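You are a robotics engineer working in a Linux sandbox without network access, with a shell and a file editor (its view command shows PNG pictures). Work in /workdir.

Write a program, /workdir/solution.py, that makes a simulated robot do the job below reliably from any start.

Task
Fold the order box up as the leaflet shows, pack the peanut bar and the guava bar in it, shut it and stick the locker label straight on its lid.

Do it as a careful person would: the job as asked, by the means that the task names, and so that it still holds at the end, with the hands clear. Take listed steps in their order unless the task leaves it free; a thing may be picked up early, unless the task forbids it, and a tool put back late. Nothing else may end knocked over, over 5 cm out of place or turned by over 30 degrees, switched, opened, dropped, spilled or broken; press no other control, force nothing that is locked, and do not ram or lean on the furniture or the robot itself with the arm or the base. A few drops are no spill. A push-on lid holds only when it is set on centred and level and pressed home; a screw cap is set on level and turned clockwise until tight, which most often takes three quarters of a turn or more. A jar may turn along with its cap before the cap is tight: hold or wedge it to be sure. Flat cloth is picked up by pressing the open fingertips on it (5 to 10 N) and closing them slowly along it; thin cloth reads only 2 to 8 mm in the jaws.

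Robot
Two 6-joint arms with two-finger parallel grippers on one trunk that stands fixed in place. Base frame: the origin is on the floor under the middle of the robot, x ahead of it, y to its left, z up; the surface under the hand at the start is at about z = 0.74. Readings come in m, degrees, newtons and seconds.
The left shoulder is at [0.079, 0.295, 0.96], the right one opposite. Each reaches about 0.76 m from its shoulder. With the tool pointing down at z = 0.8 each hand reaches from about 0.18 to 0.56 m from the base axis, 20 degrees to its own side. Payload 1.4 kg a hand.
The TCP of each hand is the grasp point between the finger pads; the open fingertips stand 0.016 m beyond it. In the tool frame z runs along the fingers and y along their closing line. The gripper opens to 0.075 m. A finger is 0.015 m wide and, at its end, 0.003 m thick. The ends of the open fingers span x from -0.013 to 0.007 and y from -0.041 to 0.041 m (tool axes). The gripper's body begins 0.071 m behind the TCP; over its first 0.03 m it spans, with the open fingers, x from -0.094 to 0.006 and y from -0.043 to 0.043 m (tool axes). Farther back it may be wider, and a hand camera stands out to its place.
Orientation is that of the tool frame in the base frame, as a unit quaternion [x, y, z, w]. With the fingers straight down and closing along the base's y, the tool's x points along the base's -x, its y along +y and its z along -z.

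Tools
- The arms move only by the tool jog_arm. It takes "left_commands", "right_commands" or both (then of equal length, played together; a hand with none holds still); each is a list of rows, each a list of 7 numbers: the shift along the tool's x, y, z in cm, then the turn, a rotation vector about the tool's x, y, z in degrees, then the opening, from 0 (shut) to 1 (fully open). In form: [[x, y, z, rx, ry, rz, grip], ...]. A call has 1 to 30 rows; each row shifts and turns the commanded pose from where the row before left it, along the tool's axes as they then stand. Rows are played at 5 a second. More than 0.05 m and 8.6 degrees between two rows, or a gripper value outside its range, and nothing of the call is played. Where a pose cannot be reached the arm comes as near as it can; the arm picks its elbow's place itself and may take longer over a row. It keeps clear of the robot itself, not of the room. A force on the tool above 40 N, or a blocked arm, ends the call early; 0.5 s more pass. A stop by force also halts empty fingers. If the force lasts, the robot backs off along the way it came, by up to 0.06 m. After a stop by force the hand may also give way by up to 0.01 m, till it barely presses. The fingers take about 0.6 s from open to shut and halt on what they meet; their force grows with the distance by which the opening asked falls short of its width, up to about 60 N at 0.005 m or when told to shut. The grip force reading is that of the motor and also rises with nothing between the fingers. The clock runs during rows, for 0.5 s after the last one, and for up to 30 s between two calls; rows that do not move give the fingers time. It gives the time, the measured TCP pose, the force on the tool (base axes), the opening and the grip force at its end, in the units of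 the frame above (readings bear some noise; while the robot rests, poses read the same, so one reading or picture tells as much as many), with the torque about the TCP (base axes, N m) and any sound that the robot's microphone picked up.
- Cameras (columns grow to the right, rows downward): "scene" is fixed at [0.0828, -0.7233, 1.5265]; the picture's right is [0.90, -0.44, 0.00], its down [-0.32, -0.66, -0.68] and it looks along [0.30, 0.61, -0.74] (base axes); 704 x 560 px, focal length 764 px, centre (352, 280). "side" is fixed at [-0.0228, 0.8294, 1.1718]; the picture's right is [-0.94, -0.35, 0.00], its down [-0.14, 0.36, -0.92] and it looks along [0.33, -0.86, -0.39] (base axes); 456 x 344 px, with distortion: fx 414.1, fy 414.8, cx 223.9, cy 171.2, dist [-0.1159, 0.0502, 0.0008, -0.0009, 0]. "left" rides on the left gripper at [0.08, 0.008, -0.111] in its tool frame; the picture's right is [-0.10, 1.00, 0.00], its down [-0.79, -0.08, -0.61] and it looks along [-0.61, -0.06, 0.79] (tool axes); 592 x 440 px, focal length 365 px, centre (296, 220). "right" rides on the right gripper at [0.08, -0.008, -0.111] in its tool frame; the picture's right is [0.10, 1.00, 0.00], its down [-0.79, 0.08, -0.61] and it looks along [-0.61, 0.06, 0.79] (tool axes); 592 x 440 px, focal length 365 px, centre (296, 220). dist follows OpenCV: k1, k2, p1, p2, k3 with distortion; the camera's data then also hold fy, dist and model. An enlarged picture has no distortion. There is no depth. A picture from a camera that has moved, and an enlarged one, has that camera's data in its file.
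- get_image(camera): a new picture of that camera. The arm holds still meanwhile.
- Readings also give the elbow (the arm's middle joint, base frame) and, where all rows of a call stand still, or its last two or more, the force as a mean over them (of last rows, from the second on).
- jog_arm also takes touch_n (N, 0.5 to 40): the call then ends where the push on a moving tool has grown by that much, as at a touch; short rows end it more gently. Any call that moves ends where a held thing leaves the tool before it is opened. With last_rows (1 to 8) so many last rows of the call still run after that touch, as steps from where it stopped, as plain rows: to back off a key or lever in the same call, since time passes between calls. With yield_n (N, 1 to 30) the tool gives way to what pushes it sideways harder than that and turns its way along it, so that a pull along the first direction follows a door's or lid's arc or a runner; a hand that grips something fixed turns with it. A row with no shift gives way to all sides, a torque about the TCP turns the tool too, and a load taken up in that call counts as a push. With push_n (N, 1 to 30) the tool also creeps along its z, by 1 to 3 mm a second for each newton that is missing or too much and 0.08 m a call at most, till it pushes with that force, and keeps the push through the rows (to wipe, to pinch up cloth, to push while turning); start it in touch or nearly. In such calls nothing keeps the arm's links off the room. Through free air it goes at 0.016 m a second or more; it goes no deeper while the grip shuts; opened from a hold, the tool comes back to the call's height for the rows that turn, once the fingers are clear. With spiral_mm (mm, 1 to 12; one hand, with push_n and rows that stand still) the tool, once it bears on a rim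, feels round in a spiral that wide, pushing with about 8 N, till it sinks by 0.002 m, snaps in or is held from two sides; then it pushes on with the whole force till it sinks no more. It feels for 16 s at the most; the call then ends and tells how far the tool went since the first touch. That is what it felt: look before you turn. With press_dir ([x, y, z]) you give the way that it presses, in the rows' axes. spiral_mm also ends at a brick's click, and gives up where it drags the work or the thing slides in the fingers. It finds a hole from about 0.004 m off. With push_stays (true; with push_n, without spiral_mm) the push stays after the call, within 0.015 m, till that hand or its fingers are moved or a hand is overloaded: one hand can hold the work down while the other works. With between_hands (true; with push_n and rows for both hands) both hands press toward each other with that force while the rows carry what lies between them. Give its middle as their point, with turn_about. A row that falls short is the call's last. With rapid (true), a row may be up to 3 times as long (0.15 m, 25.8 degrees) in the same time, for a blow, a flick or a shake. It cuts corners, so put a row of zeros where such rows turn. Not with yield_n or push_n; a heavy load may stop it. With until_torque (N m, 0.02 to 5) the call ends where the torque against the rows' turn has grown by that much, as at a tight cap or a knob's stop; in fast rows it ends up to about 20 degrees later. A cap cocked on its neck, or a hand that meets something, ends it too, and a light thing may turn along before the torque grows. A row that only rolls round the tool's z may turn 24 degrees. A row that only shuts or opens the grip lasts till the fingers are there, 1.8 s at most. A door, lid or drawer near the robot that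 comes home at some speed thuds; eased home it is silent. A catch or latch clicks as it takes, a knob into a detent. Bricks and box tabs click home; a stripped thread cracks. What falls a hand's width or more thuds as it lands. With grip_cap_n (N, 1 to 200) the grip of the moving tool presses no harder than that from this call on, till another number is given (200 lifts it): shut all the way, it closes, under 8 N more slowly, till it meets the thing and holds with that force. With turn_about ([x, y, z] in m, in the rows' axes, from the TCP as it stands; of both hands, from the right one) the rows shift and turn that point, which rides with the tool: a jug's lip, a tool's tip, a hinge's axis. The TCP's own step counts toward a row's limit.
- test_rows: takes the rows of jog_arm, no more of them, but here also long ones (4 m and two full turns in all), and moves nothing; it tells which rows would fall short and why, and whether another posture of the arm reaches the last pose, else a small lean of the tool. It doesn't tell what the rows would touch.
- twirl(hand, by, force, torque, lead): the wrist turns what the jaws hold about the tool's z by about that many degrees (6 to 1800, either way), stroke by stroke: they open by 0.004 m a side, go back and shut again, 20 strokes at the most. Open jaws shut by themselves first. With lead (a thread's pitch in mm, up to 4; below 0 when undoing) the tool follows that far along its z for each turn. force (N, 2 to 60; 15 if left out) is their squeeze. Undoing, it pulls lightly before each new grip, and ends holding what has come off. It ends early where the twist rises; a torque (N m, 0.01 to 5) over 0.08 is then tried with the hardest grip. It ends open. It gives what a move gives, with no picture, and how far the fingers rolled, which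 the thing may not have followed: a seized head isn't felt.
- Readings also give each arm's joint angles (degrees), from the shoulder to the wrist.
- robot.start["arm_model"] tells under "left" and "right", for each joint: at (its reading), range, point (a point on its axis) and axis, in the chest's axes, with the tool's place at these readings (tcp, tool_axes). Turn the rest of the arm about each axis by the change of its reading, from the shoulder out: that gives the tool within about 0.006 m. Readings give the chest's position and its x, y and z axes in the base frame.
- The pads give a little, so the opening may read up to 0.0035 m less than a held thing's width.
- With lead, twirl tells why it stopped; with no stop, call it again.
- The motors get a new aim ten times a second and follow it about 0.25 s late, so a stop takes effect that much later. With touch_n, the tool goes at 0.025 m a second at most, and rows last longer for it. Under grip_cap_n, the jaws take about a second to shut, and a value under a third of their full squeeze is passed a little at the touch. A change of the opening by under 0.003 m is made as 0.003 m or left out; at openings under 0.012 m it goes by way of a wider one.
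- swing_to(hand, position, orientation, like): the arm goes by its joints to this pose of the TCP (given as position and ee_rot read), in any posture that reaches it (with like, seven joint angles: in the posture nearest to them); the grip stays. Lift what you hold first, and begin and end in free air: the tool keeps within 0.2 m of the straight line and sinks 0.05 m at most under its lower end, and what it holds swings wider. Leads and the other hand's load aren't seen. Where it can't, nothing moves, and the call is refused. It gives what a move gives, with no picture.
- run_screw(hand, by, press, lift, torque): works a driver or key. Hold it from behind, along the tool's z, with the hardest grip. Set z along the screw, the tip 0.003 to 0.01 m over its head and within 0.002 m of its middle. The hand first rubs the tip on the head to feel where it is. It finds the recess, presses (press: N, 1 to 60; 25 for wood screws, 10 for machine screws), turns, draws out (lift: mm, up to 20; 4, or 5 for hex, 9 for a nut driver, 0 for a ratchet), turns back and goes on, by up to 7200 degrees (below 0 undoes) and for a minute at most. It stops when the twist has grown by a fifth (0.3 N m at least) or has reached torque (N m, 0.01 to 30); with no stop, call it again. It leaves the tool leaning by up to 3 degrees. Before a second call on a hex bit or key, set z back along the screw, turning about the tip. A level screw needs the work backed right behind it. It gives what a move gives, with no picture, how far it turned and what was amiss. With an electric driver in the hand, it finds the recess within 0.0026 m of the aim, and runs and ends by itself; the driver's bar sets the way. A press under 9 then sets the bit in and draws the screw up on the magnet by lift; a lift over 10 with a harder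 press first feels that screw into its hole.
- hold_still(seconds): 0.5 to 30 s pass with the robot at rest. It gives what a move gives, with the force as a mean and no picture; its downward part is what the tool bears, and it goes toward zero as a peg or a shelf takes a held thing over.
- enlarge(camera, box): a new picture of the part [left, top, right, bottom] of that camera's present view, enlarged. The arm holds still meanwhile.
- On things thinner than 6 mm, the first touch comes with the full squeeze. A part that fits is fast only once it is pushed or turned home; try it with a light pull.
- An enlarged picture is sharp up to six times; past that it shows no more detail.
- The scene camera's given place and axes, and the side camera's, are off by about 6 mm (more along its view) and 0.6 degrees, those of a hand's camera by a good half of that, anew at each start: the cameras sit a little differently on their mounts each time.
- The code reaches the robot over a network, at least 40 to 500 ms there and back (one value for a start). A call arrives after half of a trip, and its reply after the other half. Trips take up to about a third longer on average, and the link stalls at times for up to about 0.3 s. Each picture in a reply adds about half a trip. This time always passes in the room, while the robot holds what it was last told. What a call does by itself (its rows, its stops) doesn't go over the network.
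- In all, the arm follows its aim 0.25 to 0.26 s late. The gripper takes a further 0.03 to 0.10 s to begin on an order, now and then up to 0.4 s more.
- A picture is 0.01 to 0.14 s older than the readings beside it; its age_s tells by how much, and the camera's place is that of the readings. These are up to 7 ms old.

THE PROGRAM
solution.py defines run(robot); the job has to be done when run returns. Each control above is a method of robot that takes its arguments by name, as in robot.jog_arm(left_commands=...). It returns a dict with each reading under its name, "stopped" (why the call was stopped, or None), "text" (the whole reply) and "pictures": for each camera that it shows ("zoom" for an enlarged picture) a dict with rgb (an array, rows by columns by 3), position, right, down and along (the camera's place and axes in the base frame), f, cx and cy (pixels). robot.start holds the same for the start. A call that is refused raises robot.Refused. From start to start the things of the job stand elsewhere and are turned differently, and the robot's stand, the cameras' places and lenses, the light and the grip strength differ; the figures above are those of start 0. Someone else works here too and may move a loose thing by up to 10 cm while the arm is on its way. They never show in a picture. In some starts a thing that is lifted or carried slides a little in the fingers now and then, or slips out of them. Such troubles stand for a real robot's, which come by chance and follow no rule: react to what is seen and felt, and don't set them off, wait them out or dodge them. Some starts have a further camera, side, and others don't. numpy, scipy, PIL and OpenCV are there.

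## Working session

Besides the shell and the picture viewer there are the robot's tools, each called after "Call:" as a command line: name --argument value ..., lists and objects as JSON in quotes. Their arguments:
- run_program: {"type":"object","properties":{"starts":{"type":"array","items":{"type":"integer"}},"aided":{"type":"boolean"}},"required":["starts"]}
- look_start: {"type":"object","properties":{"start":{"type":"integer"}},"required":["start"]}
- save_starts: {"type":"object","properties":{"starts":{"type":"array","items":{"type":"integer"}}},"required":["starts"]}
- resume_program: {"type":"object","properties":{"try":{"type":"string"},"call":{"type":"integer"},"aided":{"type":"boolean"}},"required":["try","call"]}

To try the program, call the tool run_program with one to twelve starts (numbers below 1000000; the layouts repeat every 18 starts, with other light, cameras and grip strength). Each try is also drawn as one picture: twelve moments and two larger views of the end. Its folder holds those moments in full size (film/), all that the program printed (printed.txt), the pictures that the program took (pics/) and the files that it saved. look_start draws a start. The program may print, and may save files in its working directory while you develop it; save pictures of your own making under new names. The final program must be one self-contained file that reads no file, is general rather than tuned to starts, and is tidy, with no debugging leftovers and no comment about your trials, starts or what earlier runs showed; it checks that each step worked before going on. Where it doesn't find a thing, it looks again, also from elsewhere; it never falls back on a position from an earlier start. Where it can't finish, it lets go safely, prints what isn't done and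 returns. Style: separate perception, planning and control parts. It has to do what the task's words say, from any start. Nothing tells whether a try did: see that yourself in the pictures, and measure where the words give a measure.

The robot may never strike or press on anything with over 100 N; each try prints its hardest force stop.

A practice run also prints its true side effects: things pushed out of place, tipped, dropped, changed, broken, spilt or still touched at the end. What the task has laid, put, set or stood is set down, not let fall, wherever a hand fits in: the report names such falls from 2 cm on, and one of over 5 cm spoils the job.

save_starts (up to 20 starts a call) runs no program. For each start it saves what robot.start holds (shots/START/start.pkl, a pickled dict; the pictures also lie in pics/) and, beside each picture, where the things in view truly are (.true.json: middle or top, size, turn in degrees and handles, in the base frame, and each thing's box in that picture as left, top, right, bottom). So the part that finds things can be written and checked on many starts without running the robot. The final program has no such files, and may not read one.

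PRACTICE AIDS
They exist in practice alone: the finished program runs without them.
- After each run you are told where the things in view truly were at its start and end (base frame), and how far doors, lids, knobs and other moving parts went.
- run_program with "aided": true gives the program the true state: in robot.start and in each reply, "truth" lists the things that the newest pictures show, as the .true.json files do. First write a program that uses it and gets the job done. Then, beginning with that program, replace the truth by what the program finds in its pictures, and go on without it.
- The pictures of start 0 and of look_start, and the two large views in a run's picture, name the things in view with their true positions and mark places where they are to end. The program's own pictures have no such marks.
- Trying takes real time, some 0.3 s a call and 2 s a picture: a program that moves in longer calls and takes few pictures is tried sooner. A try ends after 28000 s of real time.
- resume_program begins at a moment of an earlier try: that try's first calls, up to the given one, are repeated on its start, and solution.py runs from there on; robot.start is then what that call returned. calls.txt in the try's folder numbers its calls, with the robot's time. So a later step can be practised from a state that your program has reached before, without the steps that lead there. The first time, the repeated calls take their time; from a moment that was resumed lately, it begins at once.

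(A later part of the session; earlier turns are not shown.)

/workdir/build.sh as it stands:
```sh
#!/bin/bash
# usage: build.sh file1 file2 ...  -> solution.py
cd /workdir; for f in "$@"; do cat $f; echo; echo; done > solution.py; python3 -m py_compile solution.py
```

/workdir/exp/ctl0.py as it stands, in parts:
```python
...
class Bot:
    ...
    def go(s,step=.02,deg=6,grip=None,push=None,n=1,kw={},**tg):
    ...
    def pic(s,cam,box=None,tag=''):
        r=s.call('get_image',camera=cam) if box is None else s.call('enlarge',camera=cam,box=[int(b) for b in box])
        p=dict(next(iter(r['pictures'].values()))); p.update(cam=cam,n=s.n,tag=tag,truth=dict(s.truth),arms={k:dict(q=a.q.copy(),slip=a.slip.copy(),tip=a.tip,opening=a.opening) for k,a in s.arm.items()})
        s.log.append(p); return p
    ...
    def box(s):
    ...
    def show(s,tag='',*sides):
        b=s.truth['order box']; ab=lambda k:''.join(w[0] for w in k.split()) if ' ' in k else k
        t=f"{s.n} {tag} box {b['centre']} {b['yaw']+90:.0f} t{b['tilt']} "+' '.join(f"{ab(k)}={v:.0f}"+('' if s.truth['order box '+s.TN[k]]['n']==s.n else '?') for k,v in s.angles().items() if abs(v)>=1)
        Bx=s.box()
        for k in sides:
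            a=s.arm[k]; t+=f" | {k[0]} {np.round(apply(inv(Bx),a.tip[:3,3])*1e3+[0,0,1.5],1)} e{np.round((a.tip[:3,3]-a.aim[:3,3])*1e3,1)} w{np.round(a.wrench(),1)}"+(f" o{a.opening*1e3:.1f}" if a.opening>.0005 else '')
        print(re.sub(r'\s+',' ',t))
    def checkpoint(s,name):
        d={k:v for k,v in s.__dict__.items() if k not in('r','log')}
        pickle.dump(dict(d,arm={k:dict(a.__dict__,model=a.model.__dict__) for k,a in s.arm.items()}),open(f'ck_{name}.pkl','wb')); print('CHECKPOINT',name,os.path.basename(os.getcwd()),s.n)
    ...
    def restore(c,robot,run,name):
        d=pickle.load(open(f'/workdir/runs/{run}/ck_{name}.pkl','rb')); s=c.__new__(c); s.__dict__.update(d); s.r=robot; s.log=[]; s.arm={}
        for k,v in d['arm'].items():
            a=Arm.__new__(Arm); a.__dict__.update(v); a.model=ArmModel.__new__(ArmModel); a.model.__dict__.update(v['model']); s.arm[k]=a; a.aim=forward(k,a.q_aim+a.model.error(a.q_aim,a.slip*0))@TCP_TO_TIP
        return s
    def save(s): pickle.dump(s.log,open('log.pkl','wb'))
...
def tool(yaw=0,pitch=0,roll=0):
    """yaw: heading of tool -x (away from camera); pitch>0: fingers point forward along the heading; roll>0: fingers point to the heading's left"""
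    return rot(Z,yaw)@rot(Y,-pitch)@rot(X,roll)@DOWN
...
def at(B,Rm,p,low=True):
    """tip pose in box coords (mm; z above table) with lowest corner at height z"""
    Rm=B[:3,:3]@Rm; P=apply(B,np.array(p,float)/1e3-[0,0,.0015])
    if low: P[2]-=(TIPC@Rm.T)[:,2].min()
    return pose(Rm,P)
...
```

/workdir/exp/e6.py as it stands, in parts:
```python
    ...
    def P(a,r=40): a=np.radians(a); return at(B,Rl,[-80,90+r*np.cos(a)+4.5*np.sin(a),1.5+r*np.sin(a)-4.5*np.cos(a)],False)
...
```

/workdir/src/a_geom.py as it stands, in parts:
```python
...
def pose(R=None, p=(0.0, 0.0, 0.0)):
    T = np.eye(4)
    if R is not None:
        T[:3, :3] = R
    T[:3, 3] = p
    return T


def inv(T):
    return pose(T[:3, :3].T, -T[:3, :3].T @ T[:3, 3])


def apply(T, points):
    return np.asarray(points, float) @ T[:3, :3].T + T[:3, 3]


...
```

```bash
cd /workdir && cat exp/dev0.py exp/flatfit.py exp/ctl0.py exp/e6.py; cat bx.sh dry.py lib.py out.sh mont.py
```

```text
import pickle, time, os
np.set_printoptions(precision=4,suppress=True,linewidth=200)
DOWN=np.array([[-1,0,0],[0,1,0],[0,0,-1.]])
def rpose(r,side):
    return pose(Rotation.from_quat(r[side+'_ee_rot']).as_matrix(), r[side+'_position'])
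class Raw:
    def __init__(s,robot):
        s.r=robot; s.last=robot.start; s.log=[]
        if 'left_position' not in s.last: s.last=robot.hold_still(seconds=0.5)
        s.cmd={k:rpose(s.last,k) for k in SIDES}; s.grip={k:min(1,s.last[k+'_opening']/0.075) for k in SIDES}
    def q(s,k): return joints_from_reading(k,s.last[k+'_joint angles'])
    def meas(s,k): return rpose(s.last,k)
    def rows(s,k,Ts,gs):
        out=[];T=s.cmd[k]
        for B,g in zip(Ts,gs):
            D=inv(T)@B; out.append([float(a) for a in (*(D[:3,3]*100),*np.degrees(log_rot(D[:3,:3])),g)]); T=B
        return out
    def play(s,paths,grips=None,**kw):
        n=len(next(iter(paths.values())))
        for i in range(0,n,30):
            a={}
            for k,P in paths.items():
                g=(grips or {}).get(k,s.grip[k]); g=[g]*n if np.isscalar(g) else g
                a[k+'_commands']=s.rows(k,P[i:i+30],g[i:i+30]); s.cmd[k]=P[i:i+30][-1]; s.grip[k]=g[i:i+30][-1]
            s.last=s.r.jog_arm(**a,**kw)
            s.rec('move')
            if s.last['stopped']: print('STOP',s.last['stopped'])
            for l in s.last['text'].split('\n'):
                if not l.startswith(('t:','left_','right_','chest','left joints','right joints')): print('  >>',l)
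            if s.last['stopped']: break
        return s.last
    def rec(s,tag,**kw):
        s.log.append(dict(tag=tag,cmd={k:v.copy() for k,v in s.cmd.items()},r={k:v for k,v in s.last.items() if k!='pictures'},**kw))
    def go(s,step=0.03,deg=8,grips=None,rest=0,kw={},**tg):
        n=1
        for k,T in tg.items():
            d,a=gap(s.cmd[k],T); n=max(n,int(np.ceil(d/step)),int(np.ceil(a/deg)))
        return s.play({k:[blend(s.cmd[k],T,(i+1)/n) for i in range(n)]+[T]*rest for k,T in tg.items()},grips,**kw)
    def pic(s,cam,box=None,keep=True):
        r=s.r.get_image(camera=cam) if box is None else s.r.enlarge(camera=cam,box=[int(b) for b in box])
        p=next(iter(r['pictures'].values())); s.truth=r.get('truth')
        if keep: s.rec('pic',cam=cam,pic=p,box=box,truth=r.get('truth'))
        return p
    def save(s,name='log.pkl'):
        pickle.dump(dict(start=s.r.start,log=s.log),open(name,'wb'))
    def show(s,k,tag=''):
        qc=inverse(k,s.cmd[k])
        print(tag,k,'t',s.last['t'],'cmd',s.cmd[k][:3,3],'err mm',np.round((s.meas(k)[:3,3]-s.cmd[k][:3,3])*1000,1),'dq',np.round(s.q(k)-qc,1) if qc is not None else None,'F',s.last[k+'_force'])
def project(p,P):
    d=(np.asarray(P)-p['position']); z=d@p['along']
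    return np.stack([p['cx']+p['f']*(d@p['right'])/z,p['cy']+p['f']*(d@p['down'])/z],-1)
def boxaround(p,P,m=10):
    uv=project(p,P);h,w=p['rgb'].shape[:2]
    return [max(0,uv[:,0].min()-m),max(0,uv[:,1].min()-m),min(w,uv[:,0].max()+m),min(h,uv[:,1].max()+m)]
def truebox(truth):
    T={t['name']:t for t in truth}; b=T['order box']; a=b['yaw']+90
    return pose(rot(Z,a),b['centre'])
def campose(p): 
    M=np.array([p['right'],p['down'],p['along']]).T; U,_,V=np.linalg.svd(M); return pose(U@V,p['position'])
def white(rgb):
    im=cv2.resize(rgb,None,fx=.25,fy=.25,interpolation=cv2.INTER_AREA).reshape(-1,3).astype(float)+1
    w=np.log(im[:,0]/im[:,2]); h=np.log(im[:,0]/im[:,1])
    ok=(im[:,1]>130)&(im.max(1)<250)&(w<0.3)&(w>-0.2)
    return np.median(w[ok]),np.median(h[ok])
def feats(rgb,wb):
    f=np.log(cv2.GaussianBlur(rgb.astype(np.float32),(0,0),0.7)+4)
    return np.dstack([f[...,1],f[...,0]-f[...,2]-wb[0],f[...,0]-f[...,1]-wb[1]]).astype(np.float32)
def proj(C,p,P):
    d=apply(inv(C),P); z=np.maximum(d[...,2],1e-3); return np.stack([p['cx']+p['f']*d[...,0]/z,p['cy']+p['f']*d[...,1]/z],-1)
EP=np.vstack([q.edge_points for q in PANELS.values()]); EN=np.vstack([q.edge_normals for q in PANELS.values()])
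def dpose(x): return pose(rotvec(x[3:6]),x[:3])
def flatfit(p,B,wb,C=None,ranges=(60,45,30,20,12,8,5,3,3),prior=(0.01,0.07),piv=0.13):
    F=feats(p['rgb'],wb); H,W=F.shape[:2]
    C0=campose(p); C=C0.copy() if C is None else C
    P=apply(B,EP+[0,0,CARD/2]); N=EN@B[:3,:3].T; Pb=apply(B,EP-[0,0,CARD/2])
    PV=pose(p=[0,0,piv]); D=inv(PV)@inv(C0)@C@PV; x=np.r_[D[:3,3],log_rot(D[:3,:3])]
    mk=lambda x:C0@PV@dpose(x)@inv(PV)
    for rg in ranges:
        C=mk(x); uv=proj(C,p,P); t=proj(C,p,P+np.cross(Z,N)*1e-4)-uv; t/=np.linalg.norm(t,axis=1,keepdims=True)+1e-12
        n=np.c_[t[:,1],-t[:,0]]; n*=np.sign(((proj(C,p,P+N*1e-4)-uv)*n).sum(1))[:,None]
        strip=np.maximum(((proj(C,p,Pb)-uv)*n).sum(1),0)
        s=np.arange(-rg-6,rg+18.01,0.5); g=(uv[:,None]+n[:,None]*s[None,:,None]).astype(np.float32)
        S=cv2.remap(F,g[...,0],g[...,1],cv2.INTER_LINEAR,borderMode=cv2.BORDER_CONSTANT,borderValue=(0,-1,0))
        L=S[...,0]; card=(abs(S[...,1]-.4)<.15)&(abs(S[...,2]-.15)<.1)&(L>3.8); tab=(abs(S[...,1])<.2)&(L>4.5)
        i=np.arange(12,12+4*rg+1); o=np.minimum(i[None]+6+np.round(2*strip).astype(int)[:,None],len(s)-1)
        ok=card[:,i-6]&card[:,i-10]&np.take_along_axis(tab,o,1)
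        E=np.exp(L); gr=(E[:,i+1]-E[:,i-1])/E[:,i-6]
        sg=np.where(strip>0.01,-1,1)[:,None]; sc=gr*sg*ok
        if rg>5: sc=np.maximum(sc,(S[:,i-2,1]-S[:,i+2,1])*ok)
        j=(sc*(1-0.5*abs(s[i])/rg)).argmax(1); a=np.arange(len(j)); good=(sc[a,j]>0.04)&(j>0)&(j<len(i)-1)
        if rg<=5: good&=(strip<=0.01)|(strip>2)
        jj=np.clip(j,1,len(i)-2); y0,y1,y2=[(gr*sg)[a,jj+k] for k in (-1,0,1)]
        off=s[i][j]+0.5*np.clip(0.5*(y0-y2)/np.minimum(y0-2*y1+y2,-1e-6),-1,1)*(rg<=5)
        tgt=uv+n*off[:,None]
        Pg,ng,tg=P[good],n[good],tgt[good]
        res=lambda x:((proj(mk(x),p,Pg)-tg)*ng).sum(1)
        for it in range(4):
            r=res(x); J=np.array([(res(x+e*1e-6)-r)/1e-6 for e in np.eye(6)]).T
            sig=max(0.5,rg/6); w=1/(1+(r/sig)**2)/sig**2/10
            Pr=np.diag([1/prior[0]**2]*3+[1/prior[1]**2]*3); A=J.T@(J*w[:,None])
            x=x-np.linalg.solve(A+Pr,J.T@(w*r)+Pr@x)
    r=res(x); C=mk(x)
    return dict(C=C,x=x,r=r,good=good,P=Pg,n=ng,t=tg,cov=np.linalg.inv(A+Pr),strip=strip[good],inl=(abs(r)<1).sum(),vis=((uv>0)&(uv<[W,H])).all(1).sum())
def draw(p,C,frames,col=(0,255,0),im=None,s=1):
    if im is None: im=cv2.resize(np.ascontiguousarray(p['rgb'][...,::-1]),None,fx=s,fy=s)
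    for n,q in PANELS.items():
        for loop in [q.outline]+q.holes:
            P=apply(frames[n],loop)
            if apply(inv(C),P)[:,2].min()<0.01: continue
            cv2.polylines(im,[np.round(((proj(C,p,P)+.5)*s-.5)*8).astype(np.int32)],True,col,1,cv2.LINE_AA,3)
    return im
TIP_TO_TCP=inv(TCP_TO_TIP)
STIFFNESS=np.array([80.,80,80,10,10,10])
class ArmModel:
    """x: 6 offsets, 6 mount (mm, deg), 6 sag, 6 play"""
    MEAN=np.r_[np.zeros(12),0,.05,.1,.35,0,0,-.18,-.08,-.04,-.06,-.07,-.09]
    SPREAD=np.r_[.7,1.5,1.5,3,3,3,3,3,6,.35,.35,.35,.01,.03,.15,.2,.3,.01,[.04]*6]
    def __init__(s,side,mount): s.side=side; s.x=s.MEAN.copy(); s.mount0=mount
    def error(s,q,slip,x=None,g=None):
        x=s.x if x is None else x
        return x[:6]+x[12:18]*(gravity_torque(s.side,q) if g is None else g)+x[18:24]*slip
    def mount(s,x=None):
        x=s.x if x is None else x
        return s.mount0@dpose(np.r_[x[6:9]/1e3,np.radians(x[9:12])])
def fingertips(rgb):
    g=cv2.GaussianBlur(rgb[...,0].astype(np.float32),(0,0),.6); up=4
    G=cv2.resize(g,None,fx=up,fy=up,interpolation=cv2.INTER_LINEAR)
    lo=cv2.erode(G,np.ones((21,21))); hi=cv2.dilate(G,np.ones((21,21)))
    m=np.where(hi-lo>40,G<(lo+hi)/2,G<100).astype(np.uint8); m[:int(130*up)]=0; m[260*up:]=0
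    cs=sorted(cv2.findContours(m,cv2.RETR_EXTERNAL,cv2.CHAIN_APPROX_NONE)[0],key=cv2.contourArea)[-2:]; o=[]
    for c in cs:
        c=(c[:,0]+.5)/up-.5; y=c[:,1].min(); o.append([c[c[:,1]<y+1.5,0].mean(),y])
    return np.array(sorted(o))
class Arm:
    def __init__(s,side,r,model):
        s.side=side; s.model=model; s.slip=np.zeros(6); s.load=np.zeros(6); s.push=np.zeros(3)
        s.read(r); s.cmd=rpose(r,side); s.grip=min(1,r[side+'_opening']/.075); s.aim=s.tip; s.q_aim=s.q.copy()
    def read(s,r):
        q=joints_from_reading(s.side,r[s.side+'_joint angles']); J=jacobian(s.side,q)[:3]
        s.q=q+np.degrees(J.T@np.linalg.solve(J@J.T+1e-2*np.eye(3)*.2,np.array(r[s.side+'_position'])-forward(s.side,q)[:3,3]))
        s.opening=r[s.side+'_opening']; s.F=np.array(r[s.side+'_force'])
    @property
    def tip(s): return forward(s.side,s.q+s.model.error(s.q,s.slip))@TCP_TO_TIP
    def band(s,q):
        g=gravity_torque(s.side,q); return np.array([.42,.5+.12*abs(g[1]),1.1,.85,.8,.75])
    BIAS=np.array([0,0,-.2,0,0,.1])
    def joints_for(s,T):
        q=inverse(s.side,T@TIP_TO_TCP)
        if q is None: raise RuntimeError(f'{s.side} unreachable {T[:3,3]}')
        q=q-s.model.error(q,s.slip*0)
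        if min((q-JOINT_LOW).min(),(JOINT_HIGH-q).min())<0: print('LIMIT',s.side,np.round(q))
        return q
    def step(s,T,push):
        q=s.joints_for(T); f=s.band(q)
        s.slip=np.clip(s.slip+(q-s.q_aim)/0.15,-1,1); s.q_aim=q; s.aim=T; s.push=push
        s.q_cmd=q+(f-s.model.x[18:24])*s.slip+s.BIAS+s.load+np.degrees(jacobian(s.side,q).T@np.r_[push,np.cross(T[:3,2]*.0145,push)]/STIFFNESS)
        return forward(s.side,s.q_cmd)
    def wrench(s):
        lag=inverse(s.side,s.cmd)-s.q-s.band(s.q)*s.slip-s.BIAS
        J=jacobian(s.side,s.q)[:3].T*(np.degrees(1)/STIFFNESS)[:,None]
        return np.linalg.lstsq(J,lag,rcond=None)[0]
class Bot:
    def __init__(s,robot):
        s.r=robot; r=s.last=robot.start; s.n=0; s.log=[]; s.truth={}
        s.arm={k:Arm(k,r,ArmModel(k,inv(rpose(r,k))@campose(r['pictures'][k]))) for k in SIDES}
        s.wb={k:white(p['rgb']) for k,p in r['pictures'].items()}; s.fixed={k:p for k,p in r['pictures'].items() if k not in SIDES}; s.note(r)
    def note(s,r):
        for t in r.get('truth') or []: s.truth[t['name']]=dict(t,n=s.n)
    def call(s,name,**kw):
        r=getattr(s.r,name)(**kw); s.n+=1; s.note(r)
        if 'left_position' in r:
            s.last=r
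            for a in s.arm.values(): a.read(r)
            for l in r['text'].split('\n'):
                if not l.startswith(('t:','left_','right_','chest','left joints','right joints','stops so')): print('  >>',s.n,l)
        return r
    def play(s,paths,grip=None,push=None,**kw):
        n=max(len(p) for p in paths.values()); rows={k:[] for k in paths}
        worst=np.ones(3); g0={k:s.arm[k].grip for k in paths}; p0={k:s.arm[k].push for k in paths}
        for i in range(n):
            t=(i+1)/n; C={k:s.arm[k].step(P[min(i,len(P)-1)],p0[k]+t*(np.array((push or {}).get(k,p0[k]))-p0[k])) for k,P in paths.items()}
            A={k:arm_balls(k,inverse(k,C[k]) if k in C else s.arm[k].q,s.arm[k].grip*.075) for k in SIDES}
            worst=np.minimum(worst,[ball_distances(A['left'],A['right']).min()]+[block_distances(A[k][:HAND_COUNT],*SHELF).min() for k in SIDES])
            m=max(int(max(d/.048,a/8.3))+1 for d,a in [gap(s.arm[k].cmd,C[k]) for k in paths])
            for k in paths:
                a=s.arm[k]; A=a.cmd; G=(grip or {}).get(k,g0[k]); a.grip=float(np.clip(g0[k]+t*(G-g0[k]) if np.isscalar(G) else G[min(i,len(G)-1)],0,1))
                for j in range(m):
                    B=blend(A,C[k],(j+1)/m); D=inv(a.cmd)@B; a.cmd=B
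                    rows[k].append([float(v) for v in (*(D[:3,3]*100),*np.degrees(log_rot(D[:3,:3])),a.grip)])
        if worst.min()<0.003: print('CLEARANCE',s.n+1,np.round(worst*1e3))
        n=len(next(iter(rows.values())))
        for i in range(0,n,30):
            r=s.call('jog_arm',**{k+'_commands':v[i:i+30] for k,v in rows.items()},**kw)
            if r['stopped']:
                for k in paths:
                    a=s.arm[k]; a.cmd=rpose(r,k); a.slip*=0; a.load*=0; a.push=np.zeros(3); a.aim=a.tip; a.q_aim=a.q.copy()
                break
            short=[k for k in paths if k+' hand out of reach' in r['text']]
            if short:
                for k in paths: s.resync(k)
                break
        return r
    def resync(s,k):
        a=s.arm[k]; T=forward(k,a.q)
        s.call('swing_to',hand=k,position=list(T[:3,3]),orientation=list(Rotation.from_matrix(T[:3,:3]).as_quat()),like=joints_to_reading(k,a.q))
        a.cmd=T; a.slip*=0; a.load*=0; a.push=np.zeros(3); a.aim=a.tip; a.q_aim=a.q.copy()
    def go(s,step=.02,deg=6,grip=None,push=None,n=1,kw={},**tg):
        tg={k:(v if isinstance(v,list) else [v]) for k,v in tg.items()}; m=max(len(v) for v in tg.values()); paths={k:[] for k in tg}
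        cur={k:s.arm[k].aim for k in tg}
        for i in range(m):
            nx={k:v[min(i,len(v)-1)] for k,v in tg.items()}
            c=max([n]+[int(np.ceil(max(d/step,a/deg))) for d,a in [gap(cur[k],nx[k]) for k in tg]])
            for k in tg: paths[k]+=[blend(cur[k],nx[k],(j+1)/c) for j in range(c)]
            cur=nx
        return s.play(paths,grip,push,**kw)
    def settle(s,*sides,tol=.001,tries=4,free=True):
        for i in range(tries):
            todo=[k for k in sides if gap(s.arm[k].tip,s.arm[k].aim)[0]>tol]
            if not todo: break
            for k in todo:
                a=s.arm[k]; e=a.q_aim-a.q-a.model.x[18:24]*a.slip
                new=np.clip(a.slip+.8*e/.15,-1,1); a.load=a.load+.8*e-(new-a.slip)*.15; a.slip=new
            s.play({k:[s.arm[k].aim]*2 for k in todo})
    def unload(s,*sides):
        for k in sides: s.arm[k].load=np.zeros(6)
    def pic(s,cam,box=None,tag=''):
        r=s.call('get_image',camera=cam) if box is None else s.call('enlarge',camera=cam,box=[int(b) for b in box])
        p=dict(next(iter(r['pictures'].values()))); p.update(cam=cam,n=s.n,tag=tag,truth=dict(s.truth),arms={k:dict(q=a.q.copy(),slip=a.slip.copy(),tip=a.tip,opening=a.opening) for k,a in s.arm.items()})
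        s.log.append(p); return p
    def zoom(s,P,cam='scene',r=.12,tag=''):
        P=np.array(P)+r*np.array([[1,0,0],[-1,0,0],[0,1,0],[0,-1,0],[0,0,1],[0,0,-.5]])
        return s.pic(cam,boxaround(s.fixed[cam],P,0),tag)
    def box(s):
        T=s.truth; b=T['order box']; a=b['yaw']+90; c=np.array(b['centre']); A=[];Bq=[]
        for n,p in (('left outer wall',(0,.0932)),('right outer wall',(0,-.0932)),('front wall',(-.0565,0)),('back wall',(.0565,0))):
            t=T.get('order box '+n)
            if t and t['n']==b['n']: A.append(p); Bq.append(t['pivot'][:2])
        A=np.array(A+[(0,0)]);Bq=np.array(Bq+[c[:2]])
        if len(A)>3:
            a0,b0=A-A.mean(0),Bq-Bq.mean(0); a2=np.degrees(np.arctan2((a0[:,0]*b0[:,1]-a0[:,1]*b0[:,0]).sum(),(a0*b0).sum())); a+=np.clip(wrap(a2-a),-.5,.5)
        R=rot(Z,a); return pose(R,[*(Bq-A@R[:2,:2].T).mean(0),.7415])
    TN={'front':'front wall','back':'back wall','lid':'lid','tuck':'tuck flap'}
    for _k in SIDES: TN.update({_k+' front ear':_k+' front ear',_k+' back ear':_k+' back ear',_k+' wing':_k+' lid wing',_k+' outer':_k+' outer wall',_k+' top':_k+' wall top',_k+' inner':_k+' inner wall'})
    def angles(s): return {k:s.truth['order box '+v]['now'] for k,v in s.TN.items() if 'order box '+v in s.truth}
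    def show(s,tag='',*sides):
        b=s.truth['order box']; ab=lambda k:''.join(w[0] for w in k.split()) if ' ' in k else k
        t=f"{s.n} {tag} box {b['centre']} {b['yaw']+90:.0f} t{b['tilt']} "+' '.join(f"{ab(k)}={v:.0f}"+('' if s.truth['order box '+s.TN[k]]['n']==s.n else '?') for k,v in s.angles().items() if abs(v)>=1)
        Bx=s.box()
        for k in sides:
            a=s.arm[k]; t+=f" | {k[0]} {np.round(apply(inv(Bx),a.tip[:3,3])*1e3+[0,0,1.5],1)} e{np.round((a.tip[:3,3]-a.aim[:3,3])*1e3,1)} w{np.round(a.wrench(),1)}"+(f" o{a.opening*1e3:.1f}" if a.opening>.0005 else '')
        print(re.sub(r'\s+',' ',t))
    def checkpoint(s,name):
        d={k:v for k,v in s.__dict__.items() if k not in('r','log')}
        pickle.dump(dict(d,arm={k:dict(a.__dict__,model=a.model.__dict__) for k,a in s.arm.items()}),open(f'ck_{name}.pkl','wb')); print('CHECKPOINT',name,os.path.basename(os.getcwd()),s.n)
    @classmethod
    def restore(c,robot,run,name):
        d=pickle.load(open(f'/workdir/runs/{run}/ck_{name}.pkl','rb')); s=c.__new__(c); s.__dict__.update(d); s.r=robot; s.log=[]; s.arm={}
        for k,v in d['arm'].items():
            a=Arm.__new__(Arm); a.__dict__.update(v); a.model=ArmModel.__new__(ArmModel); a.model.__dict__.update(v['model']); s.arm[k]=a; a.aim=forward(k,a.q_aim+a.model.error(a.q_aim,a.slip*0))@TCP_TO_TIP
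        return s
    def save(s): pickle.dump(s.log,open('log.pkl','wb'))
import re
from scipy.optimize import least_squares
def tool(yaw=0,pitch=0,roll=0):
    """yaw: heading of tool -x (away from camera); pitch>0: fingers point forward along the heading; roll>0: fingers point to the heading's left"""
    return rot(Z,yaw)@rot(Y,-pitch)@rot(X,roll)@DOWN
def calibrate(b):
    B=b.box(); obs={k:[] for k in SIDES}
    park={k:pose(tool(SIGN[k]*0,0),[0.3,SIGN[k]*0.36,0.93]) for k in SIDES}
    for side,(yaw,pitch,roll,u,v,h) in [(k,c) for k in SIDES for c in [(-20,-10,0,0,.13,.17),(-70,-15,0,0,.12,.12),(-95,10,-20,.02,.13,.06),(-50,20,0,.05,.14,.05),(10,0,-35,.06,.11,.05),(30,-15,-20,.05,.09,.10),(-30,-20,-10,-.03,.11,.06)]]:
        tg={k:pose(tool(SIGN[k]*yaw,pitch,SIGN[k]*roll),apply(B,[u,SIGN[k]*v,h])) for k in [side]}
        tg={k:T for k,T in tg.items() if joint_margin(k,T@TIP_TO_TCP)>3}
        if not tg: continue
        b.go(**dict(park,**tg))
        for k in tg:
            p=b.pic(k); obs[k].append((p,flatfit(p,B,b.wb[k])))
    for k in SIDES:
        m=b.arm[k].model; tips=fingertips(np.median([p['rgb'] for p,f in obs[k]],0)); O=[(p,f,gravity_torque(k,p['arms'][k]['q'])) for p,f in obs[k] if f['inl']>50 and np.median(abs(f['r']))<.3]
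        def res(x):
            o=[(x-m.MEAN)/m.SPREAD,(proj(m.mount(x),O[0][0],np.array([[.0068,-.0388,.0135],[.0068,.0388,.0135]]))-tips).ravel()/.5]
            for p,f,g in O:
                a=p['arms'][k]; C=forward(k,a['q']+m.error(a['q'],a['slip'],x,g))@m.mount(x)
                o.append(((proj(C,p,f['P'])-f['t'])*f['n']).sum(1)[abs(f['r'])<1]/3)
            return np.concatenate(o)
        s=least_squares(res,m.x); m.x=s.x; print(k,len(obs[k]),len(O),np.round(s.x[:12],1),'px %.2f'%(3*np.median(abs(s.fun))),np.round(s.fun[24:28]/2,1))
        a=b.arm[k]; a.aim=a.tip; a.q_aim=a.q.copy()

TIPC=np.array([[x,y,0] for x in(-.007,.007) for y in(-.003,.003)])
def at(B,Rm,p,low=True):
    """tip pose in box coords (mm; z above table) with lowest corner at height z"""
    Rm=B[:3,:3]@Rm; P=apply(B,np.array(p,float)/1e3-[0,0,.0015])
    if low: P[2]-=(TIPC@Rm.T)[:,2].min()
    return pose(Rm,P)
def run(robot):
    try: main(robot)
    except Exception:
        import traceback,sys; traceback.print_exc(file=sys.stdout)
    print('\n'*2500)
def main(robot):
    b=Bot.restore(robot,'008_start17','cal'); B=b.box()
    Rh=tool(70,15,0); Rl=tool(-90,12,0)
    b.go(right=at(B,Rh,[-85,-50,20]),left=at(B,Rl,[-80,155,20]))
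    b.go(right=at(B,Rh,[-85,-50,3]),left=at(B,Rl,[-80,155,0]),step=.004)
    b.go(right=b.arm['right'].aim,push={'right':[0,0,-12]},n=3); b.pic('scene'); b.show('hold','left','right')
    b.go(left=at(B,Rl,[-80,146,0]),step=.003); b.show('edge','left')
    b.go(left=b.arm['left'].aim,push={'left':[0,-2.5,0]},n=3); b.show('push','left')
    for a in (5,10,20,30):
        b.go(left=at(B,Rl,[-80,93+53*np.cos(np.radians(a)),53*np.sin(np.radians(a))]),step=.003,push={'left':[0,-2.5*(1-a/30),0]}); b.show(f'arc{a}','left')
    b.pic('left'); b.pic('scene')
    Rl=tool(-90,40,0)
    def P(a,r=40): a=np.radians(a); return at(B,Rl,[-80,90+r*np.cos(a)+4.5*np.sin(a),1.5+r*np.sin(a)-4.5*np.cos(a)],False)
    for top in (45,70,90,110,130,150):
        b.go(left=[P(a) for a in np.linspace(35,top,6)],step=.008); b.show(f'to{top}','left')
        b.go(left=[P(a) for a in np.linspace(top,20,6)],step=.008); b.show(f'  back','left')
    b.go(left=at(B,Rl,[-80,170,30]))
    for i in range(3): b.call('hold_still',seconds=5); b.show('wait')
    b.save()
#!/bin/bash
/workdir/build.sh src/a_geom.py src/b_model.py exp/dev0.py exp/flatfit.py exp/ctl0.py "$@"
import sys,os,io,contextlib; os.chdir('/workdir/tmp')
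G={'__name__':'sol'}; exec(compile(open('/workdir/solution.py').read(),'solution.py','exec'),G)
Bot=G['Bot']; np=G['np']
def call(s,name,**kw):
    s.n+=1
    if name=='jog_arm':
        for a in s.arm.values(): a.q=a.q_aim.copy(); a.opening=a.grip*.075
    return dict(stopped=None,text='',pictures={'x':s.fixed['scene']})
Bot.call=call; Bot.show=lambda s,tag='',*a: print(s.n,tag,end='; '); Bot.save=lambda s:None; Bot.checkpoint=lambda s,n:None; G['DRY']=True
G['main'](None); print()
import sys; sys.path.insert(0,'/workdir')
for f in ['src/a_geom.py','src/b_model.py','exp/dev0.py','exp/flatfit.py']: exec(compile(open('/workdir/'+f).read(),f,'exec'))
from mont import mont
from plot import plot,grid
#!/bin/bash
d=${1:-$(ls -d /workdir/runs/* | tail -1)}; date +%T; echo $d; grep . $d/printed.txt | cut -c1-260
import sys,cv2,numpy as np,glob
def mont(ims,out,cols=3,w=520,labels=None):
    o=[]
    for i,im in enumerate(ims):
        if isinstance(im,str): lab=im.split('/')[-1]; im=cv2.imread(im)
        else: lab=str(i)
        if labels: lab=labels[i]
        h=int(w*0.795); s=min(w/im.shape[1],h/im.shape[0]); r=cv2.resize(im,None,fx=s,fy=s,interpolation=cv2.INTER_AREA)
        c=np.zeros((h,w,3),np.uint8); c[:r.shape[0],:r.shape[1]]=r[:h,:w]
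        cv2.putText(c,lab,(4,14),0,0.45,(0,0,0),3); cv2.putText(c,lab,(4,14),0,0.45,(0,255,255),1); o.append(c)
    while len(o)%cols: o.append(o[0]*0)
    cv2.imwrite(out,np.vstack([np.hstack(o[i:i+cols]) for i in range(0,len(o),cols)]))
if __name__=='__main__':
    mont(sys.argv[3:],'/workdir/tmp/m.png',int(sys.argv[1]),int(sys.argv[2]))
```

View /workdir/start0/pics/000_scene.png

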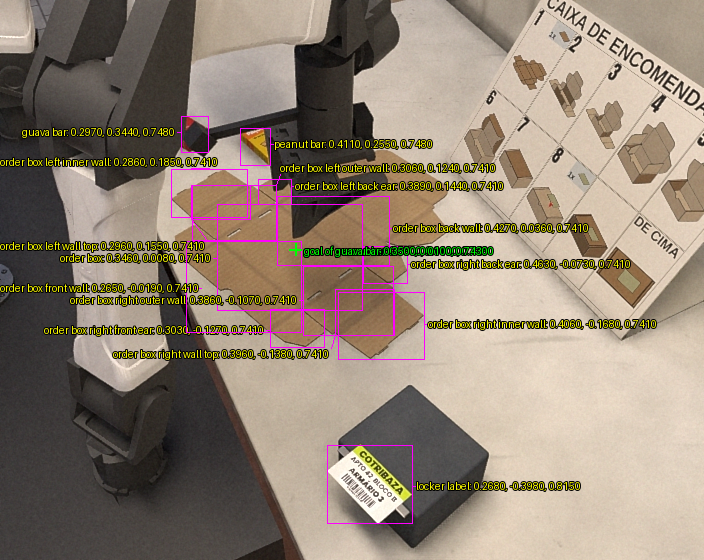

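```bash
cd /workdir && ls shots/17 shots/17/pics runs/010_start17 runs/010_start17/* | head -60; python3 -c "
import json
for t in json.load(open('shots/17/pics/000_scene.true.json')) if True else []: print(t)
" 2>&1 | cut -c1-420 | head -30
```

```text
runs/010_start17/calls.txt
runs/010_start17/film.png
runs/010_start17/log.pkl
runs/010_start17/printed.txt
runs/010_start17/solution.py

runs/010_start17:
calls.txt
film
film.png
log.pkl
pics
printed.txt
solution.py

runs/010_start17/film:
00_44s.png
01_44s.png
02_50s.png
03_56s.png
04_58s.png
05_65s.png
06_77s.png
07_83s.png
08_92s.png
09_99s.png
10_110s.png
11_110s.png

runs/010_start17/pics:
039_scene.json
039_scene.png
044_scene.json
044_scene.png
052_left.json
052_left.png
053_scene.json
053_scene.png

shots/17:
pics
start.pkl

shots/17/pics:
000_left.json
000_left.png
000_left.true.json
000_right.json
000_right.png
000_right.true.json
000_scene.json
000_scene.png
000_scene.true.json
000_side.json
000_side.png
000_side.true.json
time_s
things
```

```bash
cd /workdir && python3 -c "
import json
d=json.load(open('shots/17/pics/000_scene.true.json'))
for t in d['things']: print(json.dumps(t))
" | cut -c1-520 | head -8; cat runs/010_start17/printed.txt | grep . | cut -c1-220 | head -20
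```

```text
{"name": "order box", "centre": [0.329, 0.022, 0.741], "size": [0.186, 0.113, 0.003], "yaw": -93.0, "tilt": 0, "foot_top_z": [0.74, 0.743], "box": [348, 244, 422, 308]}
{"name": "peanut bar", "centre": [0.217, 0.393, 0.748], "size": [0.052, 0.085, 0.017], "yaw": 100.0, "tilt": 0, "foot_top_z": [0.74, 0.757], "box": [325, 383, 366, 419]}
{"name": "order box inside", "top": [0.333, 0.022, 0.743], "size": [0.142, 0.086], "yaw": -93.0}
{"name": "guava bar", "centre": [0.435, 0.34, 0.748], "size": [0.052, 0.085, 0.017], "yaw": 19.0, "tilt": 0, "foot_top_z": [0.74, 0.757], "box": [259, 323, 293, 360]}
{"name": "locker label", "centre": [0.405, -0.236, 0.815], "size": [0.076, 0.046, 0.0], "yaw": -94.0, "tilt": 0, "foot_top_z": [0.815, 0.816]}
{"name": "order box right front ear", "centre": [0.238, -0.088, 0.741], "handles": [[0.241, -0.107, 0.741]], "moves": "turns", "axis": [-1.0, 0.06, 0.0], "pivot": [0.238, -0.063, 0.741], "now": -0.0, "shut_open": [90.0, 0.0]}
{"name": "order box front wall", "centre": [0.244, 0.027, 0.741], "moves": "turns", "axis": [0.06, 1.0, 0.0], "pivot": [0.273, 0.025, 0.741], "now": 0.0, "shut_open": [90.0, 0.0], "box": [389, 271, 422, 318]}
{"name": "order box right outer wall", "centre": [0.322, -0.1, 0.741], "moves": "turns", "axis": [-1.0, 0.06, 0.0], "pivot": [0.324, -0.071, 0.741], "now": -0.0, "shut_open": [90.0, 0.0], "box": [391, 232, 421, 258]}
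34 hold box [0.329, 0.022, 0.742] -3 t0 | l [-83.2 156. 3.3] e[-3.1 1.2 1.9] w[ 0.8 -0.5 -4. ] | r [-87.2 -52.9 6.4] e[-2.3 -2.8 1.6] w[ 0.3 0.4 -14.3]
35 edge box [0.329, 0.022, 0.742] -3 t0 | l [-83.9 156.2 2.9] e[-3.3 10.4 1.4] w[ 0.6 -2.2 -4.4]
36 push box [0.329, 0.022, 0.742] -3 t0 | l [-83.4 155.7 3. ] e[-2.9 9.9 1.5] w[ 0.6 -5. -4.7]
37 arc5 box [0.329, 0.022, 0.742] -3 t0 | l [-73.1 136.9 10.1] e[ 6.4 -9.3 4. ] w[ 0.5 -1.5 -4.2]
38 arc10 box [0.329, 0.022, 0.742] -3 t0 | l [-71.8 135.2 13.8] e[ 7.6 -10.5 3.1] w[-0.1 -0.6 -1.9]
39 arc20 box [0.329, 0.022, 0.742] -3 t0 | l [-73.7 136.6 22.5] e[ 5.9 -6.5 2.9] w[ 0.1 -0.1 -2.2]
40 arc30 box [0.329, 0.022, 0.742] -3 t0 | l [-77. 138.1 29.4] e[ 2.9 -1. 1.4] w[ 0. -0. -1.3]
43 to45 box [0.329, 0.022, 0.742] -3 t0 | l [-75.9 122.8 27.8] e[4.2 1.1 1.2] w[-0. -2.2 -2.6]
44 back box [0.329, 0.022, 0.742] -3 t0 | l [-84.3 131.3 9.7] e[-4.1 2.4 -1.2] w[ 0.4 -0.5 -0.4]
45 to70 box [0.329, 0.022, 0.742] -3 t0 | l [-75.8 106.2 39.1] e[ 4.1 -2. 1.5] w[-0.1 0. -0.2]
46 back box [0.329, 0.022, 0.742] -3 t0 | l [-84.3 131. 9.8] e[-4.2 2.1 -1.2] w[ 0.6 -0.3 -0.5]
47 to90 box [0.329, 0.022, 0.742] -3 t0 | l [-76.3 93.3 42.4] e[ 3.7 -1.4 0.9] w[-0. 0.2 0.3]
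48 back box [0.329, 0.022, 0.742] -3 t0 | l [-84.8 129.6 9.8] e[-4.7 0.7 -1.2] w[0.5 0.6 0.8]
49 to110 box [0.329, 0.022, 0.742] -3 t0 | l [-79.4 79.9 40.2] e[ 0.6 -0.7 -0.4] w[-0.1 0.6 1.4]
50 back box [0.329, 0.022, 0.742] -3 t0 | l [-84.1 130.9 9.7] e[-4. 2. -1.2] w[ 0.5 -0.5 -0.3]
51 to130 box [0.329, 0.022, 0.742] -3 t0 | l [-78.8 67.6 34.7] e[ 1.2 -0.2 -0.3] w[0.1 0.3 0.8]
52 back box [0.329, 0.022, 0.742] -3 t0 | l [-84.3 131.2 9.7] e[-4.2 2.4 -1.3] w[ 0.9 -1. -1.1]
  >> 53 left hand out of reach, approached as far as the arm can: row 17 (row 17: the arm would meet the other arm; short by 0.003 m and 0.0 degrees)
54 to150 box [0.329, 0.022, 0.742] -3 t0 | l [-78. 59.5 25.9] e[0. 0. 0.] w[-0.2 -0. -0.2]
55 back box [0.329, 0.022, 0.742] -3 t0 | l [-85.2 130.6 9.7] e[-5.1 1.8 -1.2] w[ 0.5 -0.5 -0.3]
```

View /workdir/runs/010_start17/film/04_58s.png

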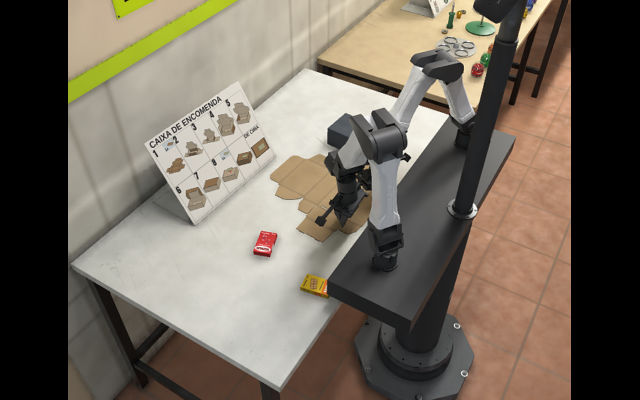

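```bash
cd /workdir && cat >> exp/ctl0.py <<'EOF'
def atf(B,Rm,p,f,o,low=True):
    """pose with the inner tip edge of finger f (+1/-1 along tool y) at p; o opening mm"""
    Rm=B[:3,:3]@Rm; P=apply(B,np.array(p,float)/1e3-[0,0,.0015])
    if low: P[2]-=(np.array([[x,y,0] for x in(-.007,.007) for y in(0,f*.003)])@Rm.T)[:,2].min()
    return pose(Rm,P-Rm[:,1]*f*o/2e3)
def finger(b,k,f,B=None):
    a=b.arm[k]; return np.round(apply(inv(b.box() if B is None else B),apply(a.tip,[0,f*a.opening/2,0]))*1e3+[0,0,1.5],1)
EOF
cat > exp/e7.py <<'EOF'
def main(robot):
    b=Bot.restore(robot,'008_start17','cal'); B=b.box()
    Rh=tool(70,15,0); Rl=tool(0,0,-20); o=40
    L=lambda v,z:atf(B,Rl,[-80,v,z],1,o)
    def sh(t): b.show(t+str(finger(b,'left',1)),'left')
    b.go(right=at(B,Rh,[-85,-60,20]),left=L(150,20),grip={'left':o/75})
    b.go(right=at(B,Rh,[-85,-60,3]),left=L(150,6),step=.004)
    b.go(right=b.arm['right'].aim,push={'right':[0,0,-12]},n=3); b.pic('scene'); sh('hold')
    for z in (4,2,0,-2): b.go(left=L(150,z),step=.001); sh(f'down{z}')
    z0=finger(b,'left',1)[2]-1.0; print('z0',z0)
    for z in (z0,z0+.5): b.go(left=L(150,z),step=.001); sh(f'up{z:.1f}')
    for v in (147,144,141,135): b.go(left=L(v,z0+.3),step=.002); sh(f'in{v}')
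    b.pic('left')
    b.go(left=L(143,z0+.3),push={'left':[0,-3,0]},n=3); sh('push')
    for z in (2,4,6,9,12,16,20):
        b.go(left=L(90+np.sqrt(53**2-z*z),z0+z),step=.002); sh(f'z{z}')
    b.pic('left'); b.pic('scene'); sh('end'); b.checkpoint('ear')
    b.save()
EOF
./bx.sh exp/e7.py && python3 dry.py
```

```text
CLEARANCE 31 [103.  -7.  29.]
CLEARANCE 32 [100.  -7.  28.]
CLEARANCE 33 [102.  -2.  19.]
34 hold[-79.  148.3   8.4]; CLEARANCE 35 [98. -7. 33.]
35 down4[-79.  148.3   6.4]; CLEARANCE 36 [98. -8. 33.]
36 down2[-79.  148.3   4.4]; CLEARANCE 37 [99. -8. 33.]
37 down0[-79.  148.3   2.4]; CLEARANCE 38 [99. -8. 33.]
38 down-2[-79.  148.3   0.4]; z0 -0.6
CLEARANCE 39 [96. -6. 33.]
39 up-0.6[-81.3 149.   -0.3]; CLEARANCE 40 [96. -4. 33.]
40 up-0.1[-81.4 149.    0.1]; CLEARANCE 41 [88. -3. 33.]
41 in147[-79.9 147.8   0.7]; 42 in144[-79.7 144.9   1.1]; 43 in141[-79.1 141.7   1.8]; CLEARANCE 44 [79.  3. 33.]
44 in135[-79.  135.9   1.7]; CLEARANCE 46 [84. -5. 33.]
46 push[-80.8 142.1   0.2]; CLEARANCE 47 [83. -1. 33.]
47 z2[-81.3 142.3   1.5]; CLEARANCE 48 [82.  1. 33.]
48 z4[-81.5 142.4   3.5]; 49 z6[-81.7 142.6   5.4]; 50 z9[-81.6 142.7   8.3]; 51 z12[-81.2 142.9  11.3]; 52 z16[-81.1 141.9  15.3]; 53 z20[-81.1 140.5  19.3]; 55 end[-81.1 140.5  19.3]; 
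```

```bash
cd /workdir && sed -i 's/\[-80,v,z\]/[80,v,z]/; s/\[-85,-60,/[85,-60,/g' exp/e7.py && ./bx.sh exp/e7.py && python3 dry.py | grep -c CLEAR
```

```text
0
```

Call:
resume_program --try "008_start17" --call 30 --aided true

```text
start 17: the program ran to its end; ended at 70 s after 25 calls; force stops 0; side effects: ob box back is still touched; picture: runs/011_start17/film.png
truly, at the start (base frame, m): order box middle [0.329, 0.022, 0.741], turned -93.0 degrees; peanut bar middle [0.217, 0.393, 0.748], turned 100.0 degrees; order box inside top [0.333, 0.022, 0.743], turned -93.0 degrees; guava bar middle [0.435, 0.34, 0.748], turned 19.0 degrees; locker label middle [0.405, -0.236, 0.815], turned -94.0 degrees; order box right front ear middle [0.238, -0.088, 0.741], turned to -0.0 degrees (shut 90.0, open 0.0); order box front wall middle [0.244, 0.027, 0.741], turned to 0.0 degrees (shut 90.0, open 0.0); order box right outer wall middle [0.322, -0.1, 0.741], turned to -0.0 degrees (shut 90.0, open 0.0); order box right wall top middle [0.32, -0.133, 0.741], turned to 0.0 degrees (shut 90.0, open 0.0); order box left inner wall middle [0.341, 0.208, 0.741], turned to 0.0 degrees (shut 90.0, open 0.0); order box right inner wall middle [0.318, -0.164, 0.741], turned to 0.0 degrees (shut 90.0, open 0.0); order box left wall top middle [0.339, 0.177, 0.741], turned to 0.0 degrees (shut 90.0, open 0.0); order box right back ear middle [0.406, -0.098, 0.741], turned to 0.0 degrees (shut 90.0, open 0.0); order box back wall middle [0.415, 0.017, 0.741], turned to -0.0 degrees (shut 90.0, open 0.0); order box left outer wall middle [0.337, 0.144, 0.741], turned to -0.0 degrees (shut 90.0, open 0.0); order box left front ear middle [0.252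, 0.142, 0.741], turned to -0.0 degrees (shut 90.0, open 0.0)
truly, at the end (base frame, m): order box middle [0.329, 0.022, 0.742], turned -93.0 degrees; peanut bar middle [0.217, 0.393, 0.748], turned 100.0 degrees; order box inside top [0.333, 0.022, 0.743], turned -93.0 degrees; guava bar middle [0.435, 0.34, 0.748], turned 19.0 degrees; locker label middle [0.405, -0.236, 0.815], turned -94.0 degrees; order box left back ear middle [0.42, 0.131, 0.742], turned to 0.1 degrees (shut 90.0, open 0.0); order box right back ear middle [0.406, -0.098, 0.742], turned to 0.0 degrees (shut 90.0, open 0.0); order box back wall middle [0.415, 0.017, 0.741], turned to -0.0 degrees (shut 90.0, open 0.0); order box left lid wing middle [0.506, 0.115, 0.742], turned to 0.0 degrees (shut 90.0, open 0.0); order box right lid wing middle [0.493, -0.091, 0.742], turned to 0.0 degrees (shut 90.0, open 0.0); order box left outer wall middle [0.337, 0.144, 0.742], turned to -0.0 degrees (shut 90.0, open 0.0); order box right outer wall middle [0.322, -0.1, 0.742], turned to 0.0 degrees (shut 90.0, open 0.0); order box left wall top middle [0.339, 0.177, 0.742], turned to -0.0 degrees (shut 90.0, open 0.0); order box lid middle [0.498, 0.012, 0.741], turned to 0.0 degrees (shut 90.0, open 0.0); order box right wall top middle [0.32, -0.133, 0.742], turned to -0.0 degrees (shut 90.0, open 0.0); order box left inner wall middle [0.341, 0.208, 0.742], turned to -0.0 degrees (shut 90.0, open 0.0)
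truly, parts that move: order box right front ear turns from 90 (shut) to 0 (open) degrees: -0 at the start, -0 to -0 on the way, -0 at the end; order box front wall turns from 90 (shut) to 0 (open) degrees: 0 at the start, 0 to 0 on the way, 0 at the end; order box right outer wall turns from 90 (shut) to 0 (open) degrees: -0 at the start, -0 to -0 on the way, 0 at the end; order box right wall top turns from 90 (shut) to 0 (open) degrees: 0 at the start, 0 to 0 on the way, -0 at the end; order box left inner wall turns from 90 (shut) to 0 (open) degrees: 0 at the start, 0 to 0 on the way, -0 at the end; order box right inner wall turns from 90 (shut) to 0 (open) degrees: 0 at the start, 0 to 0 on the way, 0 at the end; order box left wall top turns from 90 (shut) to 0 (open) degrees: 0 at the start, 0 to 0 on the way, -0 at the end; order box right back ear turns from 90 (shut) to 0 (open) degrees: 0 at the start, 0 to 0 on the way, 0 at the end
```

```bash
cd /workdir && ./out.sh
```

```text
05:24:38
/workdir/runs/011_start17
34 hold[ 79.1 152.4 3.7] box [0.329, 0.022, 0.742] -3 t0 | l [ 79.1 133.6 10.5] e[-0.7 2.6 -3.3] w[-0. 0.2 1.1] o40.0
35 down4[ 78.5 152.5 1.7] box [0.329, 0.022, 0.742] -3 t0 | l [ 78.5 133.7 8.5] e[-1.3 2.7 -3.4] w[-0.1 0.3 1.2] o40.0
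36 down2[ 78.1 152.2 -0.9] box [0.329, 0.022, 0.742] -3 t0 | l [ 78.1 133.4 6. ] e[-1.7 2.4 -3.9] w[-0. 0.4 1.5] o40.0
37 down0[ 78.1 152.3 -1. ] box [0.329, 0.022, 0.742] -3 t0 | l [ 78.2 133.5 5.8] e[-1.7 2.5 -2. ] w[0. 0. 0.6] o40.0
38 down-2[ 78.1 152.3 -1.2] box [0.329, 0.022, 0.742] -3 t0 | l [ 78.1 133.5 5.6] e[-1.7 2.5 -0.2] w[ 0.1 -0.3 -0.2] o40.0
z0 -2.2
39 up-2.2[ 78.1 152.3 -1.2] box [0.329, 0.022, 0.742] -3 t0 | l [ 78.1 133.5 5.6] e[-1.7 2.5 -0. ] w[ 0.1 -0.4 -0.3] o40.0
40 up-1.7[ 77.7 152.1 -1.5] box [0.329, 0.022, 0.742] -3 t0 | l [ 77.8 133.2 5.3] e[-2.1 2.3 -0.9] w[ 0.2 -0.2 0.1] o40.0
41 in147[ 78. 152.7 -1. ] box [0.329, 0.022, 0.742] -3 t0 | l [ 78.3 133.9 5.8] e[-1.3 6. -0.1] w[ 0.1 -0.7 -0.8] o40.0
42 in144[ 79.5 148.2 -1.2] box [0.329, 0.022, 0.742] -3 t0 | l [ 79.6 129.3 5.5] e[-0.2 4.3 -0.5] w[ 0.2 -1. -0.5] o40.0
43 in141[ 81.7 144.3 -1. ] box [0.329, 0.022, 0.742] -3 t0 | l [ 81.7 125.5 5.6] e[ 1.9 3.3 -0.3] w[ 0.3 -1.1 -0.7] o40.0
44 in135[ 82.1 142.5 -1.2] box [0.329, 0.022, 0.742] -3 t0 | l [ 82.2 123.6 5.3] e[ 2.6 7.4 -0.6] w[ 0.2 -1.7 -1.2] o40.0
46 push[ 81.2 140. -1.9] box [0.329, 0.022, 0.742] -3 t0 | l [ 81.2 121.3 5.1] e[ 1.1 -2.8 -0.9] w[ 0.3 -2.7 0.5] o40.0
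47 z2[ 80.2 140.2 1.4] box [0.329, 0.022, 0.742] -3 t0 lbe=4 | l [ 80.2 121.5 8.4] e[ 0.1 -2.5 0.7] w[-0. -2.7 0.2] o40.0
48 z4[ 80.2 140.1 2.1] box [0.329, 0.022, 0.742] -3 t0 lbe=5 | l [ 80.2 121.4 9.1] e[ 0.1 -2.5 -0.5] w[-0.1 -2.4 0.8] o40.0
49 z6[ 79.6 140.4 3. ] box [0.329, 0.022, 0.742] -3 t0 lbe=6 | l [ 79.6 121.6 10. ] e[-0.5 -2.1 -1.7] w[-0.1 -2.2 1.2] o40.0
50 z9[ 84.8 134.8 11. ] box [0.329, 0.022, 0.742] -3 t0 | l [ 84.7 116.2 18.5] e[ 4.3 -7.3 3.8] w[ 0. -1.8 -0.9] o40.0
51 z12[ 86.2 130.9 15.6] box [0.329, 0.022, 0.742] -3 t0 | l [ 86. 112.4 23.2] e[ 5.4 -10.6 5.5] w[-0.2 -1.3 -1. ] o40.0
52 z16[ 86.3 126.2 19.2] box [0.329, 0.022, 0.742] -3 t0 | l [ 86. 107.7 26.9] e[ 5.3 -14.2 5.2] w[-0.4 -0.5 -0.1] o40.0
53 z20[ 85.4 126. 21.7] box [0.329, 0.022, 0.742] -3 t0 | l [ 85.2 107.6 29.4] e[ 4.5 -12.9 3.7] w[-0.5 -0.3 0.3] o40.0
55 end[ 85.4 126. 21.7] box [0.329, 0.022, 0.742] -3 t0 | l [ 85.2 107.6 29.4] e[ 4.5 -12.9 3.7] w[-0.5 -0.3 0.3] o40.0
CHECKPOINT ear 011_start17 55
```

```bash
cd /workdir && cat > exp/e8.py <<'EOF'
def main(robot):
    b=Bot.restore(robot,'008_start17','cal'); B=b.box()
    Rh=tool(70,15,0); Rl=tool(0,0,-10); o=40
    L=lambda v,z:atf(B,Rl,[80,v,z],1,o)
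    def sh(t): b.show(t+str(finger(b,'left',1)),'left')
    b.go(right=at(B,Rh,[85,-60,20]),left=L(146,20),grip={'left':o/75})
    b.go(right=at(B,Rh,[85,-60,3]),left=L(146,6),step=.004)
    b.go(right=b.arm['right'].aim,push={'right':[0,0,-15]},n=3); b.pic('left'); sh('hold')
    b.go(left=L(146,-2),step=.001); z0=-2
    b.go(left=L(141,z0),push={'left':[0,-6,0]},n=6); sh('push')
    for a in (2,4,6,8,11,15,20,25,30,40,50):
        c,s_=np.cos(np.radians(a)),np.sin(np.radians(a)); Rl=tool(0,0,-10)
        b.go(left=L(88+53*c,z0+53*s_),push={'left':[0,-6*c,-6*s_]},step=.002); sh(f'a{a}')
    b.pic('left'); b.go(left=L(150,50),push={'left':[0,0,0]},n=3); sh('rel'); b.checkpoint('ear')
    b.save()
EOF
./bx.sh exp/e8.py && python3 dry.py | grep -c CLEAR
```

```text
0
```

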